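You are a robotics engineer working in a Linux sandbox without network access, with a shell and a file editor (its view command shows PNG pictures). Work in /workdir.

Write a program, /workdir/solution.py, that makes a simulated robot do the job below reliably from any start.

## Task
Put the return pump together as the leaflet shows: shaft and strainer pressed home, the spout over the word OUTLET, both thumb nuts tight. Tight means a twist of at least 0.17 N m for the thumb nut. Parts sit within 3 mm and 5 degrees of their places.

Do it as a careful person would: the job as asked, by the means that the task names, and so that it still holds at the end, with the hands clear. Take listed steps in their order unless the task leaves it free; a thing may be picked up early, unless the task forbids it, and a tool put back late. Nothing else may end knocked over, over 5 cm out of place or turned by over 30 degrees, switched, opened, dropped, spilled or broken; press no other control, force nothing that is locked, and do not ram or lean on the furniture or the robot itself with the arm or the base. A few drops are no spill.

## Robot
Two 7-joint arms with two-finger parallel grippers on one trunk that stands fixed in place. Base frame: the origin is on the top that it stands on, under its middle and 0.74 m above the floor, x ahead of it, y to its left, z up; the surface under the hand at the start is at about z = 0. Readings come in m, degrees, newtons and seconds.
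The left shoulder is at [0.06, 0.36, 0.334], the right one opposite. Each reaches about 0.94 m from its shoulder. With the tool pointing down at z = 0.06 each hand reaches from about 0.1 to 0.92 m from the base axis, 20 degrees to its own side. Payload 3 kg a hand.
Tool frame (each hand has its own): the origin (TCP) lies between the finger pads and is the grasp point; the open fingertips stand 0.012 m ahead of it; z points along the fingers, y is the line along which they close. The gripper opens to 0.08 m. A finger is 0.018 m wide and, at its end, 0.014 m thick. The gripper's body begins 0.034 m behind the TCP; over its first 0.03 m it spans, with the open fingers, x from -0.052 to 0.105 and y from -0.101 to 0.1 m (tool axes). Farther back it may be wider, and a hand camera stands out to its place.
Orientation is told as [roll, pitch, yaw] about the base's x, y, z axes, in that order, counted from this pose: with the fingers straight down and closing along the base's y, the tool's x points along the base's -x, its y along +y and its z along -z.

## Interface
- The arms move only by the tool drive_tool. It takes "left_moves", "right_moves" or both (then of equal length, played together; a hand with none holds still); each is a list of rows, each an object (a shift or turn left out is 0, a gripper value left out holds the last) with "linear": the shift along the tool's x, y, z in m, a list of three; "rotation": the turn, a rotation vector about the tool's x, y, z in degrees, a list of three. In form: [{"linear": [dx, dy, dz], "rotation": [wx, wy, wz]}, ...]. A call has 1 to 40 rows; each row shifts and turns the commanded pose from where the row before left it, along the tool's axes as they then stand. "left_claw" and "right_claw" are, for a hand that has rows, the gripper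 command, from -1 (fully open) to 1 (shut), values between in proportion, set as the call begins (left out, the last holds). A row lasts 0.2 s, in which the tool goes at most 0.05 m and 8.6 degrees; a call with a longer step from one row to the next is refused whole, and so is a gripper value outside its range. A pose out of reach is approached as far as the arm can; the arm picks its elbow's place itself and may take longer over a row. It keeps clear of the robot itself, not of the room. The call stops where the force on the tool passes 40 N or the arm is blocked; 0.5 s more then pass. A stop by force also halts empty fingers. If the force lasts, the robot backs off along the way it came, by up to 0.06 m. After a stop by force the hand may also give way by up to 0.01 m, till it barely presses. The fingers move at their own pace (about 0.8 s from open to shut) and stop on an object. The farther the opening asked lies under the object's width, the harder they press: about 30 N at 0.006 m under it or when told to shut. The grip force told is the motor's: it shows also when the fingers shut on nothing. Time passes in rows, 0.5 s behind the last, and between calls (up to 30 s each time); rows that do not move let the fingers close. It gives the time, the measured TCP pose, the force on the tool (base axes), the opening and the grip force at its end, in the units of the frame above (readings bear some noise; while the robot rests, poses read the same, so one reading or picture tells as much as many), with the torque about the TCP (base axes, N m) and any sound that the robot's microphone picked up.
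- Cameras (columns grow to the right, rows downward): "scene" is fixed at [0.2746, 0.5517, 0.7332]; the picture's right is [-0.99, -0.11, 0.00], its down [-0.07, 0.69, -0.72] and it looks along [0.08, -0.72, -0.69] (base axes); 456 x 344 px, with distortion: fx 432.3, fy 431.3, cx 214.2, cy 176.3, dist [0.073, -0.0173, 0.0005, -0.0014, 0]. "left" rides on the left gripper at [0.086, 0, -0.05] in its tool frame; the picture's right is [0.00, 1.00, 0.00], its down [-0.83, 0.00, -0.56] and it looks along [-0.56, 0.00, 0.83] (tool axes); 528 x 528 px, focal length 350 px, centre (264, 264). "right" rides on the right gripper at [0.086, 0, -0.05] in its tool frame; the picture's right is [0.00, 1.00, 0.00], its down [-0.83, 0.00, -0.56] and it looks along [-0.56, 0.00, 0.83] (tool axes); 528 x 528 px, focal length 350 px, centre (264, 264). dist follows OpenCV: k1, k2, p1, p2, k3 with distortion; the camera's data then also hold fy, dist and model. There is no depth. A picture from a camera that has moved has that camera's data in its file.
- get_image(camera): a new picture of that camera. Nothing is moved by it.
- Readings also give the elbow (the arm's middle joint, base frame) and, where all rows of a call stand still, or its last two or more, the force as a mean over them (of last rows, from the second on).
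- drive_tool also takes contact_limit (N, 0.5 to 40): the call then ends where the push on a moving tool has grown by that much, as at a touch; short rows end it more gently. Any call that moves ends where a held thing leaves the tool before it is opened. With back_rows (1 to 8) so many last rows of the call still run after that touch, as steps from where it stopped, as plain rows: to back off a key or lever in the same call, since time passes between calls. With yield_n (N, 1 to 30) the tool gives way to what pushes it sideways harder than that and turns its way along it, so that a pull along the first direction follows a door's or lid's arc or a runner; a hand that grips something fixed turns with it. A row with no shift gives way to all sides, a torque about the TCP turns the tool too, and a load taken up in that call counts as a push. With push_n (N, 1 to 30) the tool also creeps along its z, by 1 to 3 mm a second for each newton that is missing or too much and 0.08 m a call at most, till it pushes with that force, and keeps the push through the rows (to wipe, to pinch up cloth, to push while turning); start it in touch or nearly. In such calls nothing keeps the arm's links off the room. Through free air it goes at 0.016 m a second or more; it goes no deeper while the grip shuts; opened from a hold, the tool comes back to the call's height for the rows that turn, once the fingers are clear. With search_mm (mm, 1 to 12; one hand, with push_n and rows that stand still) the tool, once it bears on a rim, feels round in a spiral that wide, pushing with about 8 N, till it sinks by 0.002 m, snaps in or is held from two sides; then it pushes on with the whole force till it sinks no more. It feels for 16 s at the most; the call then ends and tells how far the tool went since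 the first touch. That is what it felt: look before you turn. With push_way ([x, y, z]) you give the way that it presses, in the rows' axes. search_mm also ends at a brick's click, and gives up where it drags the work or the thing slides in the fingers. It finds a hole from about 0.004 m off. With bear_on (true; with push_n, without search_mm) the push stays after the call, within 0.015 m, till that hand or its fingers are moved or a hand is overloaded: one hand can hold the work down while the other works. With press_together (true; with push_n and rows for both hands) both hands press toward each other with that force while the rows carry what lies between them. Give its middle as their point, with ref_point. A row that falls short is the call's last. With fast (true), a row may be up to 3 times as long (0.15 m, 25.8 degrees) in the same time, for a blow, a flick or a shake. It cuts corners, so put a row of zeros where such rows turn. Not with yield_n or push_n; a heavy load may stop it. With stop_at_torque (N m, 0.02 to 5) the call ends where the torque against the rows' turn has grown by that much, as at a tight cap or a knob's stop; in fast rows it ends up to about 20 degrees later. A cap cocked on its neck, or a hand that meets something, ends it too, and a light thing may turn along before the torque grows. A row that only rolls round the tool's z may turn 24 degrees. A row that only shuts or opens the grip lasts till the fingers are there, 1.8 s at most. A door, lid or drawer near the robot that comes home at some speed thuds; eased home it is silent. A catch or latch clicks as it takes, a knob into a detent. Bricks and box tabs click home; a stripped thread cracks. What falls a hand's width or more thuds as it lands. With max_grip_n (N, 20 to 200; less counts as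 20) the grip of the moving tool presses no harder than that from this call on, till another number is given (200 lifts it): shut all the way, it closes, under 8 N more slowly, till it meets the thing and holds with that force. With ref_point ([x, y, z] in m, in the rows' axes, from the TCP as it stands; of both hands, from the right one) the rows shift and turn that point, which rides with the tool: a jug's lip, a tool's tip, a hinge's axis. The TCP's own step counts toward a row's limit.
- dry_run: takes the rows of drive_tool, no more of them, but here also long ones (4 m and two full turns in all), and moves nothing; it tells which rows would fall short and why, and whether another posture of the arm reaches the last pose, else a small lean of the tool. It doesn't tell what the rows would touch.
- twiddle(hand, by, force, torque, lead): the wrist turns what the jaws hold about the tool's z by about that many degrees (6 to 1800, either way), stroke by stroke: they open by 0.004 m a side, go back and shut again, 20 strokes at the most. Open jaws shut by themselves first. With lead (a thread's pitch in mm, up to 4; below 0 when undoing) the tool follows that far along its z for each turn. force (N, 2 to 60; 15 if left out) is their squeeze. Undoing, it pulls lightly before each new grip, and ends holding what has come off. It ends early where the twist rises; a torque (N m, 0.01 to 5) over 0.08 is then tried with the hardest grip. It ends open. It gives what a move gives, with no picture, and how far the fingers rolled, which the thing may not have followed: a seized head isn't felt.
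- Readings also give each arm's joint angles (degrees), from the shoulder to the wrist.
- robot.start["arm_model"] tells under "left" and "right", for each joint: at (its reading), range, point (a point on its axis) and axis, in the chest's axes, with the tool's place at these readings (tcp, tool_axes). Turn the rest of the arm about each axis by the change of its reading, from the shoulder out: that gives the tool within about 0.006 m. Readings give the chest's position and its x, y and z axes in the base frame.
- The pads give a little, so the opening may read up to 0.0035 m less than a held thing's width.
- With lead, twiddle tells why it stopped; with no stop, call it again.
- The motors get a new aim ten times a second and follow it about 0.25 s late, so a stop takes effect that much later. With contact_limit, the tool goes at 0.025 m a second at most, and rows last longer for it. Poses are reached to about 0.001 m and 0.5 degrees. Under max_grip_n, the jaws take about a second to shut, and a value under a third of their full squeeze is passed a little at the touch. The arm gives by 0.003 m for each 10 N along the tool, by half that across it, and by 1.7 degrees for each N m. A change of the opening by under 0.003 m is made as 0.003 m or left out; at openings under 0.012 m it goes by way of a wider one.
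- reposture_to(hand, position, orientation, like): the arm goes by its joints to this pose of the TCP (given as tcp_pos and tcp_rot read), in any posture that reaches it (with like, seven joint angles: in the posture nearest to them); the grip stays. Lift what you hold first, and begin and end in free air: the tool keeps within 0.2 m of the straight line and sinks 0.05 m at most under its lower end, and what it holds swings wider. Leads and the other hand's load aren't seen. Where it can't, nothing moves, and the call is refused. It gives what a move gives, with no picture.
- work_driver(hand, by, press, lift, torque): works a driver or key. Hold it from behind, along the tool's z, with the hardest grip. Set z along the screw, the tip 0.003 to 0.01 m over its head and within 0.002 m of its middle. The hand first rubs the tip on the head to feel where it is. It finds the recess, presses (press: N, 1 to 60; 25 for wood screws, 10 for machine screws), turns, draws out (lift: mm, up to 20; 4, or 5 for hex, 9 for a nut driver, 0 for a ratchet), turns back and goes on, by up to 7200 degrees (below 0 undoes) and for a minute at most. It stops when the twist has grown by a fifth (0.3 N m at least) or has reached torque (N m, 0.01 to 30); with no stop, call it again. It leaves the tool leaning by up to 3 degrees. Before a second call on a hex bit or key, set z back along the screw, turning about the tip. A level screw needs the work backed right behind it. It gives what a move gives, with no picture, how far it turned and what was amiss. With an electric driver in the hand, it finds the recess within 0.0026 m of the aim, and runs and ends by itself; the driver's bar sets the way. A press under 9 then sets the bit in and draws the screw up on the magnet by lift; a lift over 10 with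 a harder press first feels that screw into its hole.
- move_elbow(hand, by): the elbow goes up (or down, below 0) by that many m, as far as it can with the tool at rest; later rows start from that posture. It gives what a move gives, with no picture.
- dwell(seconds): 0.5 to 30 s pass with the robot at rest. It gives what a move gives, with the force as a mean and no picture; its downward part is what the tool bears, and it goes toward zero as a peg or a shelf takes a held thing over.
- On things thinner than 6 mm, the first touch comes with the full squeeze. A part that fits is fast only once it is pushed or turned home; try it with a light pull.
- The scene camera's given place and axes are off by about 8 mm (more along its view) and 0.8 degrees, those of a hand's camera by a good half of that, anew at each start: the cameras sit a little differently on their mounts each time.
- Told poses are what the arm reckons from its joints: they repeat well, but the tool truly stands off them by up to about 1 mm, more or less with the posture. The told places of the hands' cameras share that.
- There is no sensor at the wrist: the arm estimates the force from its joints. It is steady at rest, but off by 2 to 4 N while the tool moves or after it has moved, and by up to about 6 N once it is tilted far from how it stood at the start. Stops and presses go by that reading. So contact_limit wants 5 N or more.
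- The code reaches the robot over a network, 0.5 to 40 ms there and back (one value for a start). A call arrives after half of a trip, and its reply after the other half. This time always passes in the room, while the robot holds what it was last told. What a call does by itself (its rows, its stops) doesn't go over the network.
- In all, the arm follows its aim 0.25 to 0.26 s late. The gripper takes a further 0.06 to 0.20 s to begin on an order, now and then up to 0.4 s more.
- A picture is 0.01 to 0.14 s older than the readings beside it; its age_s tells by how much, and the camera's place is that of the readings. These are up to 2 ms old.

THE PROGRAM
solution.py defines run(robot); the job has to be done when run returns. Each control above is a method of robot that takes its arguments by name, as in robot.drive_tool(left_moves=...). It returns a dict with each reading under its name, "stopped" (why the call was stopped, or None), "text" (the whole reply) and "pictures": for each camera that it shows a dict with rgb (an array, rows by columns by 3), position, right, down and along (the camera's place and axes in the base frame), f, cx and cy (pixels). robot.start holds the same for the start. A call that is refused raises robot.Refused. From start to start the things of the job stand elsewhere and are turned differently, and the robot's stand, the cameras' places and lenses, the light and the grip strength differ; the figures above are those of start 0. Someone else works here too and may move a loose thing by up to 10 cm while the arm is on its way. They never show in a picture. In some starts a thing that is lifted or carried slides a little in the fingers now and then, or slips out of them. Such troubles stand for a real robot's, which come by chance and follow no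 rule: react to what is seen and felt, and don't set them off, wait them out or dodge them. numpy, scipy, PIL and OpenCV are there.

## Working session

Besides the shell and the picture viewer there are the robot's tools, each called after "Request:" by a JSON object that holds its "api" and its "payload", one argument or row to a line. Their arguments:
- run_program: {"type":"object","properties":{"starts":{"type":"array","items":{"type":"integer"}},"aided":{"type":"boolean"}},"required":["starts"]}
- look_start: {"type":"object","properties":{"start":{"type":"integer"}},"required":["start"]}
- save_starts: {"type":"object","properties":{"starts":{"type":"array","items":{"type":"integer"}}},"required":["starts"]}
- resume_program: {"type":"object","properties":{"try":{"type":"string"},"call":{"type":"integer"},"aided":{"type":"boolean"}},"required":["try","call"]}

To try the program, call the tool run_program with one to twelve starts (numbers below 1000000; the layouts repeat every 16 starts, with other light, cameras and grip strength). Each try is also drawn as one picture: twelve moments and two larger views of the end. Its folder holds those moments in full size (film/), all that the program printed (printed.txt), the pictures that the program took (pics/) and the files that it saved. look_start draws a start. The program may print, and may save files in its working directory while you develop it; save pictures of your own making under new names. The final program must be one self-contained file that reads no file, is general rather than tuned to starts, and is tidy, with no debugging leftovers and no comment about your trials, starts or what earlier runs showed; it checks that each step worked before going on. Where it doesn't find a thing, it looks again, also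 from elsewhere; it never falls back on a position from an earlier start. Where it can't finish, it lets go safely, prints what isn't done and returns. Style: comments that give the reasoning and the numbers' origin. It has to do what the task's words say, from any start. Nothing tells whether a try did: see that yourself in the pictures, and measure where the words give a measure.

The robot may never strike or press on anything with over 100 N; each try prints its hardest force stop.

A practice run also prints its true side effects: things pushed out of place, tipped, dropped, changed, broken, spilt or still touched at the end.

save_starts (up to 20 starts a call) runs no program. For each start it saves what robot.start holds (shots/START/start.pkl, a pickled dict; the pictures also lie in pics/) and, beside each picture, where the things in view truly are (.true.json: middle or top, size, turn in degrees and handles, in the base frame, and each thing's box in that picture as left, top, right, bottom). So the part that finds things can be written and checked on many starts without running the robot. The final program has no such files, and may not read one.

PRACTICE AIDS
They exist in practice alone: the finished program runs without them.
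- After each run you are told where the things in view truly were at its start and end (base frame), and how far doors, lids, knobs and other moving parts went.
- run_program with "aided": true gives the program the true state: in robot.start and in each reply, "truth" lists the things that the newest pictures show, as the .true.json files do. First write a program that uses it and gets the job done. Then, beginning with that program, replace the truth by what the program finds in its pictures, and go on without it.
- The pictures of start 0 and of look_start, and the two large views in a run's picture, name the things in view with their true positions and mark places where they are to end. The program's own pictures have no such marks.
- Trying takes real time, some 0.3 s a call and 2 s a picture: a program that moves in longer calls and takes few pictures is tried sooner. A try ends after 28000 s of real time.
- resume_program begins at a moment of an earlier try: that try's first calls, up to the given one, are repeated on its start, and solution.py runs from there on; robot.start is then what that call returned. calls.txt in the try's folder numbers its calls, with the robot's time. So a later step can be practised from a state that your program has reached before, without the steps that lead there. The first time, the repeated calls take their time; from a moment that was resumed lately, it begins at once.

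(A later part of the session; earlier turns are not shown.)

```bash
cd /workdir && ls && wc -l src/* && cat src/a_geom.py src/b_arm.py
```

```text
dev
dev_sum.py
pics
runs
shots
solution.py
src
start0
  110 src/a_geom.py
  132 src/b_arm.py
  284 src/c_move.py
  147 src/d_shapes.py
  219 src/e_view.py
  157 src/f_parts.py
  104 src/g_plan.py
  228 src/h_look.py
    2 src/z_run.py
 1383 total
import copy
import itertools
import re

import cv2
import numpy as np
from scipy.spatial.transform import Rotation

HANDS = ("left", "right")
EX, EY, EZ = np.eye(3)
MM = 0.001


class Trouble(Exception):
    """A step did not work; the text says what was seen or felt."""


# ------------------------------------------------------------------ geometry
# Poses are 4 x 4 matrices in the base frame, lengths in m, angles in degrees.

POINTING_DOWN = np.diag([-1.0, 1.0, -1.0])  # the tool's axes at [0, 0, 0]


def unit(v):
    return v / np.maximum(np.linalg.norm(v, axis=-1, keepdims=True), 1e-12)


def length(v):
    return np.linalg.norm(v, axis=-1)


def turn(axis, degrees):
    """Rotation matrices about one axis, for one angle or an array of them."""
    angle = np.radians(np.asarray(degrees, float))[..., None, None]
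    cross = np.cross(np.eye(3), axis)
    return np.eye(3) + np.sin(angle) * cross + (1 - np.cos(angle)) * (cross @ cross)


def pose(position=(0, 0, 0), axes=np.eye(3)):
    matrix = np.eye(4)
    matrix[:3, :3], matrix[:3, 3] = axes, position
    return matrix


def shifted(matrix, by):
    return pose(matrix[:3, 3] + by, matrix[:3, :3])


def apply(matrix, points):
    return np.asarray(points) @ matrix[:3, :3].T + matrix[:3, 3]


def inverse(matrix):
    return pose(-matrix[:3, :3].T @ matrix[:3, 3], matrix[:3, :3].T)


def rotvec(axes):
    return Rotation.from_matrix(axes).as_rotvec(degrees=True)


def from_rotvec(vector):
    return Rotation.from_rotvec(vector, degrees=True).as_matrix()


def angle_between(a, b):
    return np.degrees(np.arctan2(length(np.cross(a, b)), np.dot(a, b)))


def heading(v):
    return np.degrees(np.arctan2(v[1], v[0]))


def wrapped(degrees):
    return (degrees + 180) % 360 - 180


def apart(a, b):
    """The distance and the angle between two poses."""
    return length(a[:3, 3] - b[:3, 3]), length(rotvec(a[:3, :3].T @ b[:3, :3]))


def between(a, b, share):
    """The pose that lies this share of the way from a to b."""
    axes = a[:3, :3] @ from_rotvec(share * rotvec(a[:3, :3].T @ b[:3, :3]))
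    return pose(a[:3, 3] + share * (b[:3, 3] - a[:3, 3]), axes)


class Convex:
    """An obstacle bounded by planes. Near its edges the distance comes out too small, which is safe."""

    def __init__(self, frame, normals, offsets, top=0.0):
        self.top = top
        self.normals = np.asarray(normals, float) @ frame[:3, :3].T
        self.offsets = np.asarray(offsets, float) + self.normals @ frame[:3, 3]

    @classmethod
    def around(cls, frame, points, more_normals=()):
        """The hull of some points, bounded in 26 directions."""
        normals = [n for n in itertools.product((-1, 0, 1), repeat=3) if any(n)]
        normals = unit(np.array(normals + list(more_normals), float))
        return cls(frame, normals, (np.asarray(points) @ normals.T).max(0), apply(frame, points)[:, 2].max())

    @classmethod
    def box(cls, frame, low, high):
        return cls.around(frame, list(itertools.product(*zip(low, high))))

    def distance(self, points):
        return (points @ self.normals.T - self.offsets).max(-1)


# ------------------------------------------------------------------ the arms
# Link lengths, read from the joint points in robot.start["arm_model"].
UPPER_ARM, FOREARM, ELBOW_OFFSET, WRIST_OFFSET, WRIST_TO_TCP = 0.316, 0.384, 0.0825, 0.088, 0.207

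# Balls that cover an arm: (link, centre in that link's frame, radius), sized from pictures of it.
# Link 0 is the foot, with its origin at the shoulder; link 7 is the tool.
BALLS = [(0, (0, 0, -0.30), 0.085), (0, (-0.07, 0, -0.31), 0.095), (0, (0, 0, -0.23), 0.07),
         (0, (0, 0, -0.16), 0.065), (0, (0, 0, -0.09), 0.07),
         (1, (0, -0.062, 0), 0.068), (1, (0, 0.062, 0), 0.068),
         (2, (0, 0, 0.09), 0.068), (2, (0, 0, 0.16), 0.062), (2, (0, 0, 0.23), 0.062),
         (3, (0, -0.05, 0), 0.062), (3, (0, 0.05, 0), 0.062),
         (5, (0, 0, -0.30), 0.062), (5, (0, 0, -0.23), 0.06), (5, (0, 0.02, -0.16), 0.055),
         (5, (0, 0.065, -0.11), 0.04), (5, (0, 0.075, -0.06), 0.042), (5, (0, 0.07, 0), 0.055),
         (6, (0, 0, 0), 0.055), (6, (-0.088, 0, -0.03), 0.055), (6, (-0.088, 0, 0.02), 0.052),
         (7, (0, 0, -0.135), 0.05), (7, (-0.04, 0.045, -0.12), 0.033), (7, (-0.04, -0.045, -0.12), 0.033),
         (7, (0, -0.07, -0.068), 0.04), (7, (0, -0.025, -0.068), 0.042),
         (7, (0, 0.025, -0.068), 0.042), (7, (0, 0.07, -0.068), 0.04),
         (7, (-0.036, 0, -0.058), 0.03), (7, (0.052, 0, -0.075), 0.018), (7, (0.092, 0, -0.056), 0.026),
         (7, (0, -0.035, -0.012), 0.026), (7, (0, 0.035, -0.012), 0.026)]
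BALL_LINK = np.array([ball[0] for ball in BALLS])
BALL_CENTRE = np.array([ball[1] for ball in BALLS], float)
BALL_RADIUS = np.array([ball[2] for ball in BALLS])
BALL_IS_HAND = (BALL_LINK == 7) & (BALL_CENTRE[:, 2] > -0.1)


def box_skin(low, high, spacing):
    """Points on the faces of a box."""
    ticks = [np.linspace(a, b, int(np.ceil((b - a) / spacing)) + 1) for a, b in zip(low, high)]
    points = np.array(list(itertools.product(*ticks)))
    return points[(np.isclose(points, low) | np.isclose(points, high)).any(1)]


# The gripper's body, the lump on its back and its camera, in the tool's frame.
HAND_SKIN = np.vstack([box_skin((-0.022, -0.102, -0.1), (0.022, 0.102, -0.034), 0.018),
                       box_skin((-0.052, -0.02, -0.1), (0.03, 0.02, -0.036), 0.018),
                       box_skin((0.072, -0.016, -0.075), (0.108, 0.016, -0.036), 0.018)])


def finger_skin(opening):
    """Points on both fingers: 18 mm wide, 14 mm thick at the tips and 26 mm at the roots."""
    finger = np.vstack([box_skin((-0.009, 0, -0.012), (0.009, 0.014, 0.012), 0.012),
                        box_skin((-0.011, 0.002, -0.034), (0.011, 0.026, -0.022), 0.012)])
    finger = finger + EY * opening / 2
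    return np.vstack([finger, finger * (1, -1, 1)])


class Arm:
    """Forward and inverse kinematics of one arm, in the joint angles that the robot tells."""

    def __init__(self, hand, start):
        model = start["arm_model"][hand]
        self.shoulder = np.array(model["point"][0]) + start["chest position"]
        self.low, self.high = np.array(model["range"]).T
        mirror = np.sign(model["axis"][0][2])  # the left arm counts its roll joints the other way
        self.sign = np.array([mirror, 1, mirror, 1, mirror, 1, mirror])

    def frames(self, joints):
        """Axes and origins of links 0 to 7, for rows of joint angles."""
        q = np.atleast_2d(joints) * self.sign
        axes = [np.broadcast_to(np.eye(3), (len(q), 3, 3))]
        for k in range(7):
            axes.append(axes[-1] @ turn(EY if k % 2 else EZ, q[:, k]))
        shoulder = np.broadcast_to(self.shoulder, (len(q), 3))
        elbow = shoulder + axes[3] @ (ELBOW_OFFSET, 0, UPPER_ARM)
        wrist = elbow + axes[4] @ (-ELBOW_OFFSET, 0, FOREARM)
        tcp = wrist + axes[6] @ (-WRIST_OFFSET, 0, WRIST_TO_TCP)
        return np.stack(axes, 1), np.stack([shoulder] * 3 + [elbow] * 2 + [wrist] * 2 + [tcp], 1)

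    def tool(self, joints):
        axes, origins = self.frames(joints)
        return pose(origins[0, 7], axes[0, 7])

    def balls(self, joints):
        axes, origins = self.frames(joints)
        return origins[:, BALL_LINK] + np.einsum("nbij,bj->nbi", axes[:, BALL_LINK], BALL_CENTRE)

    def slack(self, joints):
        """How far each posture is from its nearest joint stop."""
        return np.minimum(joints - self.low, self.high - joints).min(-1)

    def postures(self, tool, step=4.0):
        """Postures that reach a pose: with the last joint fixed, the others follow in closed form."""
        q7 = np.arange(self.low[6], self.high[6], step) * self.sign[6]
        axes6 = tool[:3, :3] @ turn(EZ, -q7)
        to_shoulder = self.shoulder - (tool[:3, 3] - axes6 @ (-WRIST_OFFSET, 0, WRIST_TO_TCP))
        upper, fore = np.hypot(UPPER_ARM, ELBOW_OFFSET), np.hypot(FOREARM, ELBOW_OFFSET)
        straight = np.arctan2(ELBOW_OFFSET, UPPER_ARM) + np.arctan2(ELBOW_OFFSET, FOREARM)
        found = []
        with np.errstate(invalid="ignore"):
            # The distance from wrist to shoulder sets the elbow's bend.
            cosine = (length(to_shoulder) ** 2 - upper ** 2 - fore ** 2) / (2 * upper * fore)
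            q4 = np.degrees(straight + np.arccos(cosine))
            v4 = -turn(EY, -q4) @ (ELBOW_OFFSET, 0, UPPER_ARM) - (-ELBOW_OFFSET, 0, FOREARM)
            v6 = np.einsum("nji,nj->ni", axes6, to_shoulder)
            # That same line, seen from links 4 and 6, sets the two joints between them.
            spread = np.arccos(v4[:, 2] / np.hypot(v6[:, 0], v6[:, 2]))
            for wrist_side in (1, -1):
                q6 = np.degrees(np.arctan2(-v6[:, 0], v6[:, 2]) + wrist_side * spread)
                v5 = np.einsum("nij,nj->ni", turn(EY, q6), v6)
                q5 = np.degrees(np.arctan2(0, v4[:, 0]) - np.arctan2(v5[:, 1], v5[:, 0]))
                axes3 = axes6 @ turn(EY, -q6) @ turn(EZ, -q5) @ turn(EY, -q4)
                for side in (1, -1):
                    q1 = np.degrees(np.arctan2(side * axes3[:, 1, 2], side * axes3[:, 0, 2]))
                    q2 = side * np.degrees(np.arccos(np.clip(axes3[:, 2, 2], -1, 1)))
                    q3 = np.degrees(np.arctan2(side * axes3[:, 2, 1], -side * axes3[:, 2, 0]))
                    found.append(np.c_[q1, q2, q3, q4, q5, q6, q7])
        joints = np.vstack(found) * self.sign
        joints = joints[np.isfinite(joints).all(1)]
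        joints = self.low + (joints - self.low) % 360
        return joints[self.slack(joints) > 0]

    def jacobian(self, joints):
        axes, origins = self.frames(joints)
        about = np.stack([axes[:, k + 1, :, 1 if k % 2 else 2] for k in range(7)], 1) * self.sign[:, None]
        through = origins[:, [0, 0, 0, 4, 5, 5, 7]]
        return np.concatenate([np.cross(about, origins[:, 7:] - through), about], 2).transpose(0, 2, 1)

    def nearby(self, joints, tool):
        """The postures next to the given ones that reach a pose; NaN where there is none."""
        joints = np.atleast_2d(joints).astype(float)
        for _ in range(6):
            axes, origins = self.frames(joints)
            twist = np.radians(rotvec(tool[:3, :3] @ axes[:, 7].transpose(0, 2, 1)))
            miss = np.c_[tool[:3, 3] - origins[:, 7], twist]
            jacobian = self.jacobian(joints)
            square = jacobian @ jacobian.transpose(0, 2, 1) + 1e-5 * np.eye(6)
            step = jacobian.transpose(0, 2, 1) @ np.linalg.solve(square, miss[..., None])
            joints = joints + np.clip(np.degrees(step[..., 0]), -20, 20)
        joints[length(miss) > 0.002] = np.nan
        return joints
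```

```bash
cd /workdir && cat src/c_move.py
```

```text
# ------------------------------------------------------------------ moving without knocking things
OPEN = 0.08  # the gripper's full opening
STILL = {"linear": [0, 0, 0], "rotation": [0, 0, 0]}
# The trunk as the hand cameras show it: a foot, a bracket and a pole that leans back by 7 degrees.
TRUNK = [Convex.box(pose(), (-0.065, -0.052, 0), (0.045, 0.052, 0.08)),
         Convex.box(pose(), (-0.135, -0.035, 0.07), (0.075, 0.035, 0.115)),
         Convex.box(pose((-0.012, 0, 0.1), turn(EY, -7)), (-0.022, -0.022, 0), (0.022, 0.022, 1.0))]
# A wall stands behind the bench, beyond the leaflet.
WALL = Convex(pose(), [-EX], [-0.78])
# Folded out to its own side, an arm leaves the whole work area to the other one.
PARKED = np.array([-95.0, -15, 0, 125, 0, 70, 0])
# A posture in the middle of the work area, with all joints far from their stops.
READY = np.array([35.0, 10, 0, 125, 0, 45, -45])
# Loose parts stand up to 92 mm tall and may have been moved, so free travel stays above them.
TRAVEL_FLOOR = 0.095
TRAVEL_MARGIN = 0.025
# The robot keeps its own distance from itself: a little in straight moves, more when it changes posture.
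OWN_MARGIN, REPOSTURE_MARGIN = 0.01, 0.022
# Pairs of balls of one arm that can meet.
_near, _far = np.meshgrid(np.arange(len(BALLS)), np.arange(len(BALLS)), indexing="ij")
_can_meet = (((BALL_LINK[_near] <= 2) & (BALL_LINK[_far] >= 5) & (BALL_CENTRE[_far, 2] > -0.2))
             | (np.isin(BALL_LINK[_near], (3, 5)) & (BALL_CENTRE[_near, 2] < -0.1) & BALL_IS_HAND[_far]))
SELF_PAIRS = _near[_can_meet], _far[_can_meet]


def other(hand):
    return HANDS[1 - HANDS.index(hand)]


def shortfall(value, wanted):
    """0 from the wanted value on, rising to 1 where nothing is left."""
    return np.clip(1 - value / wanted, 0, None) ** 2


class Mover:
    """Both arms, the obstacles known so far, and the robot's latest readings."""

    def __init__(self, robot):
        self.robot = robot
        self.now = dict(robot.start)
        self.arms = {hand: Arm(hand, robot.start) for hand in HANDS}
        self.obstacles = {}  # name: Convex pieces
        self.load = {hand: np.zeros((0, 3)) for hand in HANDS}  # points of a held part, tool frame
        self.aim = dict.fromkeys(HANDS)  # the commanded pose of each tool, where it is known
        self.sounds = []
        self.random = np.random.default_rng(0)

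    def call(self, control, **arguments):
        try:
            reply = getattr(self.robot, control)(**arguments)
        except self.robot.Refused as refusal:
            raise Trouble(f"{control} was refused: {refusal}") from refusal
        self.now.update(reply)
        self.sounds += re.findall(r"snap|click|pop|crack|thud", str(reply.get("heard", "")))
        return reply

    def tool(self, hand):
        axes = Rotation.from_euler("xyz", self.now[hand + "_tcp_rot"], degrees=True).as_matrix()
        return pose(self.now[hand + "_tcp_pos"], axes @ POINTING_DOWN)

    def joints(self, hand):
        return np.array(self.now[hand + "_joint angles"], float)

    def gap(self, hand):
        return self.now[hand + "_finger_gap"]

    def force(self, hand):
        return np.array(self.now[hand + "_force"], float)

    # -- clearances

    def pieces(self, skip=()):
        return [piece for name, pieces in self.obstacles.items() if name not in skip for piece in pieces] + [WALL]

    def hand_room(self, tool, opening, skip=()):
        """Clearance of the gripper's body, and of its fingers, which may come close to the table."""
        rooms = []
        for skin, lift in ((HAND_SKIN, 0.0), (finger_skin(opening), 0.01)):
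            points = apply(tool, skin)
            rooms += [points[:, 2].min() + lift] + [p.distance(points).min() for p in self.pieces(skip)]
            rooms += [p.distance(points).min() - OWN_MARGIN for p in TRUNK]
        return min(rooms)

    def arm_room(self, hand, joints, travelling=True, neighbour=None, own_margin=REPOSTURE_MARGIN):
        """Clearance of each posture; at work the gripper itself is left to hand_room."""
        arm = self.arms[hand]
        balls = arm.balls(joints)
        near, far = SELF_PAIRS
        room = (length(balls[:, near] - balls[:, far]) - BALL_RADIUS[near] - BALL_RADIUS[far]).min(1)
        moving = BALL_LINK > 0
        centres, radii, is_hand = balls[:, moving], BALL_RADIUS[moving], BALL_IS_HAND[moving]
        if len(self.load[hand]):
            axes, origins = arm.frames(joints)
            held = origins[:, 7:] + self.load[hand] @ axes[:, 7].transpose(0, 2, 1)
            fixed = BALL_LINK <= 2
            room = np.minimum(room, (length(held[:, :, None] - balls[:, None, fixed])
                                     - BALL_RADIUS[fixed]).min((1, 2)))
            centres = np.concatenate([centres, held], 1)
            radii, is_hand = np.r_[radii, np.zeros(held.shape[1])], np.r_[is_hand, np.ones(held.shape[1], bool)]
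        others = self.arms[other(hand)].balls(self.joints(other(hand)) if neighbour is None else neighbour)[0]
        room = np.minimum(room, (length(centres[:, :, None] - others) - radii[:, None] - BALL_RADIUS).min((1, 2)))
        if not travelling:
            centres, radii = centres[:, ~is_hand], radii[~is_hand]
        for piece in TRUNK:
            room = np.minimum(room, (piece.distance(centres) - radii).min(1))
        room = room - own_margin
        floor = TRAVEL_FLOOR - TRAVEL_MARGIN if travelling else 0.0
        room = np.minimum(room, (centres[..., 2] - floor - radii).min(1))
        for piece in self.pieces():
            room = np.minimum(room, (piece.distance(centres) - radii).min(1))
        return room

    def best_posture(self, hand, tools, start=None):
        """Cost and posture at the first of some poses that the arm is to pass in straight lines."""
        arm, neighbour = self.arms[hand], self.parked(other(hand), tools[-1][:3, 3])
        joints = arm.postures(tools[-1], step=6.0)
        joints = joints[arm.slack(joints) > 3]
        cost = np.zeros(len(joints))
        for k, tool in enumerate(tools[::-1]):
            if k and len(joints):
                joints = arm.nearby(joints, tool)
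                reached = np.nan_to_num(arm.slack(joints), nan=-1) > 3
                joints, cost = joints[reached], cost[reached]
            if not len(joints):
                return np.inf, None
            room = self.arm_room(hand, joints, k == len(tools) - 1, neighbour, OWN_MARGIN)
            # Near a singular posture the arm follows straight lines badly and misjudges forces.
            agility = np.linalg.svd(arm.jacobian(joints) * np.array([1, 1, 1, 0.3, 0.3, 0.3])[:, None])[1][:, -1]
            here = 6 * shortfall(room, 0.04) + 4 * shortfall(arm.slack(joints), 22) + 6 * shortfall(agility, 0.07)
            joints, cost = joints[room > 0.004], np.maximum(cost, here)[room > 0.004]
        if not len(joints):
            return np.inf, None
        # Prefer the elbow up, as the robot itself does, and a short way there.
        start = self.joints(hand) if start is None else start
        cost = cost + (joints[:, 2] / 90) ** 2 + (joints[:, 1] / 120) ** 2 + np.abs(joints - start).max(1) / 300
        return cost.min(), joints[cost.argmin()]

    # -- travel in joint space

    def path(self, hand, goal):
        """Joint waypoints with clear straight ways between them: a low detour, else two growing trees."""
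        arm, start = self.arms[hand], self.joints(hand)
        ends = np.array([start, goal])
        end_room = self.arm_room(hand, ends)

        def clear(a, b):
            way = np.linspace(a, b, int(np.abs(b - a).max() / 2) + 2)
            # The margin builds up gradually from an end that is itself close to something.
            from_ends = np.abs(way[:, None] - ends).max(2)
            wanted = np.minimum(TRAVEL_MARGIN, (end_room - 0.003 + from_ends * 0.0006).min(1))
            return (self.arm_room(hand, way) >= wanted).all()

        if clear(start, goal):
            return [goal]
        detours = start + self.random.uniform(0.1, 0.9, (400, 1)) * (goal - start)
        detours += self.random.normal(size=(400, 7)) * np.linspace(3, 30, 400)[:, None]
        detours = detours[(arm.slack(detours) > 5) & (self.arm_room(hand, detours) > TRAVEL_MARGIN)]
        effort = length(detours[:, None] - ends).sum(1) + 300 * arm.frames(detours)[1][:, 7, 2]
        for detour in detours[effort.argsort()[:80]]:
            if clear(start, detour) and clear(detour, goal):
                return [detour, goal]
        trees = [[[start]], [[goal]]]  # each branch lists the waypoints from its root
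        for attempt in range(1500):
            grown, facing = trees[attempt % 2], trees[1 - attempt % 2]
            aim = self.random.normal(ends[attempt % 2] * 0.5 + ends.mean(0) * 0.5, 25 + attempt / 10)
            aim = np.clip(aim, arm.low + 8, arm.high - 8)
            branch = min(grown, key=lambda b: length(b[-1] - aim))
            point = branch[-1] + (aim - branch[-1]) * min(1, self.random.uniform(15, 70) / length(aim - branch[-1]))
            if not clear(branch[-1], point):
                continue
            grown.append(branch + [point])
            partner = min(facing, key=lambda b: length(b[-1] - point))
            if clear(point, partner[-1]):
                way = grown[-1] + partner[::-1]
                way = way[::-1] if attempt % 2 else way
                short, k = [], 0
                while k < len(way) - 1:
                    k = next(j for j in range(len(way) - 1, k, -1) if j == k + 1 or clear(way[k], way[j]))
                    short.append(way[k])
                return short
        raise Trouble(f"no clear way for the {hand} arm")

    def travel(self, hand, goal):
        """Go to a posture, in legs so short that the robot takes each by the direct way that was checked."""
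        for corner in self.path(hand, goal):
            start = self.joints(hand)
            if np.abs(corner - start).max() > 1:
                for joints in np.linspace(start, corner, int(np.abs(corner - start).max() / 50) + 2)[1:]:
                    self.leg(hand, joints)

    def leg(self, hand, joints, halve=2):
        """Rows carry a part gently, but only reposture_to also sets the elbow; each stands in for the other."""
        arm = self.arms[hand]
        tools = [arm.tool(q) for q in np.linspace(self.joints(hand), joints, 5)[1:]]
        if len(self.load[hand]) and self.in_reach(hand, *tools):
            self.glide(hand, *tools, step=0.02)
            if np.abs(self.joints(hand) - joints).max() < 12:
                return
        angles = Rotation.from_matrix(tools[-1][:3, :3] @ POINTING_DOWN).as_euler("xyz", degrees=True)
        try:
            reply = self.call("reposture_to", hand=hand, position=tools[-1][:3, 3].tolist(),
                              orientation=angles.tolist(), like=joints.tolist())
        except Trouble:
            if halve and np.abs(self.joints(hand) - joints).max() > 15:
                self.leg(hand, (self.joints(hand) + joints) / 2, halve - 1)
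                return self.leg(hand, joints, halve - 1)
            reply = self.glide(hand, tools[-1])
        self.aim[hand] = None if reply["stopped"] else tools[-1]
        if reply["stopped"] or np.abs(self.joints(hand) - joints).max() > 35:
            raise Trouble(f"the {hand} arm did not arrive: {reply['stopped']}")

    def parked(self, hand, point):
        """The posture in which this arm is least in the way of work at a point: turned right away from it."""
        way = (point - self.arms[hand].shoulder)[:2] * (1, self.arms[hand].sign[0])
        if length(way) > 0.33:
            return PARKED
        return np.r_[np.clip(heading(way) - 180, -150, -80), PARKED[1:]]

    def make_way(self, hand, point):
        """Park the other arm, so that this one can work at a point."""
        goal = self.parked(other(hand), point)
        if np.abs(self.joints(other(hand)) - goal).max() > 20:
            self.travel(other(hand), goal)

    def go(self, hand, way):
        """Bring a hand to the first of some poses, in a posture from which it can pass through the others."""
        self.make_way(hand, way[-1][:3, 3])
        joints = self.best_posture(hand, way)[1]
        if joints is None:
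            raise Trouble(f"the {hand} arm has no posture for that")
        self.travel(hand, joints)

    # -- straight moves

    def commanded(self, hand):
        """Rows count from the commanded pose, which friction and contact keep a little off the true one."""
        return self.tool(hand) if self.aim[hand] is None else self.aim[hand]

    def rows(self, hand, targets, step):
        rows, here = [], self.commanded(hand)
        for target in targets:
            way, twist = target[:3, 3] - here[:3, 3], rotvec(here[:3, :3].T @ target[:3, :3])
            count = int(max(length(way) / step, length(twist) / 8) - 0.01) + 1
            rows += [{"linear": (between(here, target, k / count)[:3, :3].T @ way / count).tolist(),
                      "rotation": (twist / count).tolist()} for k in range(count)]
            here = target
        return rows

    def drive(self, hand, rows, opening=None, **options):
        if opening is not None:
            options[hand + "_claw"] = float(np.clip(1 - 2 * opening / OPEN, -1, 1))
        reply = self.call("drive_tool", **{hand + "_moves": rows}, **options)
        if reply["stopped"] or "push_n" in options or "out of reach" in reply["text"]:
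            self.aim[hand] = None
        elif self.aim[hand] is not None:
            for row in rows:
                self.aim[hand] = self.aim[hand] @ pose(row["linear"], from_rotvec(row["rotation"]))
        return reply

    def line(self, hand, *targets, step=0.025, rest=0, **options):
        """Go through some poses in straight lines, unless something stops the hand."""
        self.aim[hand] = self.commanded(hand)
        rows = self.rows(hand, targets, step) + [STILL] * rest
        for first in range(0, len(rows), 40):
            reply = self.drive(hand, rows[first:first + 40], **options)
            if self.aim[hand] is None:
                break
        return reply

    def glide(self, hand, *targets, **options):
        """A straight move that is to meet nothing."""
        reply = self.line(hand, *targets, **options)
        if reply["stopped"] or length((self.tool(hand) - targets[-1])[:3, 3]) > 6 * MM:
            raise Trouble(f"the {hand} hand did not arrive: {reply['stopped'] or 'out of reach'}")
        return reply

    def in_reach(self, hand, *targets):
        rows = self.rows(hand, targets, 0.04)
        return len(rows) <= 40 and "fall short" not in self.call("dry_run", **{hand + "_moves": rows})["text"]

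    def fingers(self, hand, opening, **options):
        return self.drive(hand, [STILL], opening, **options)
```

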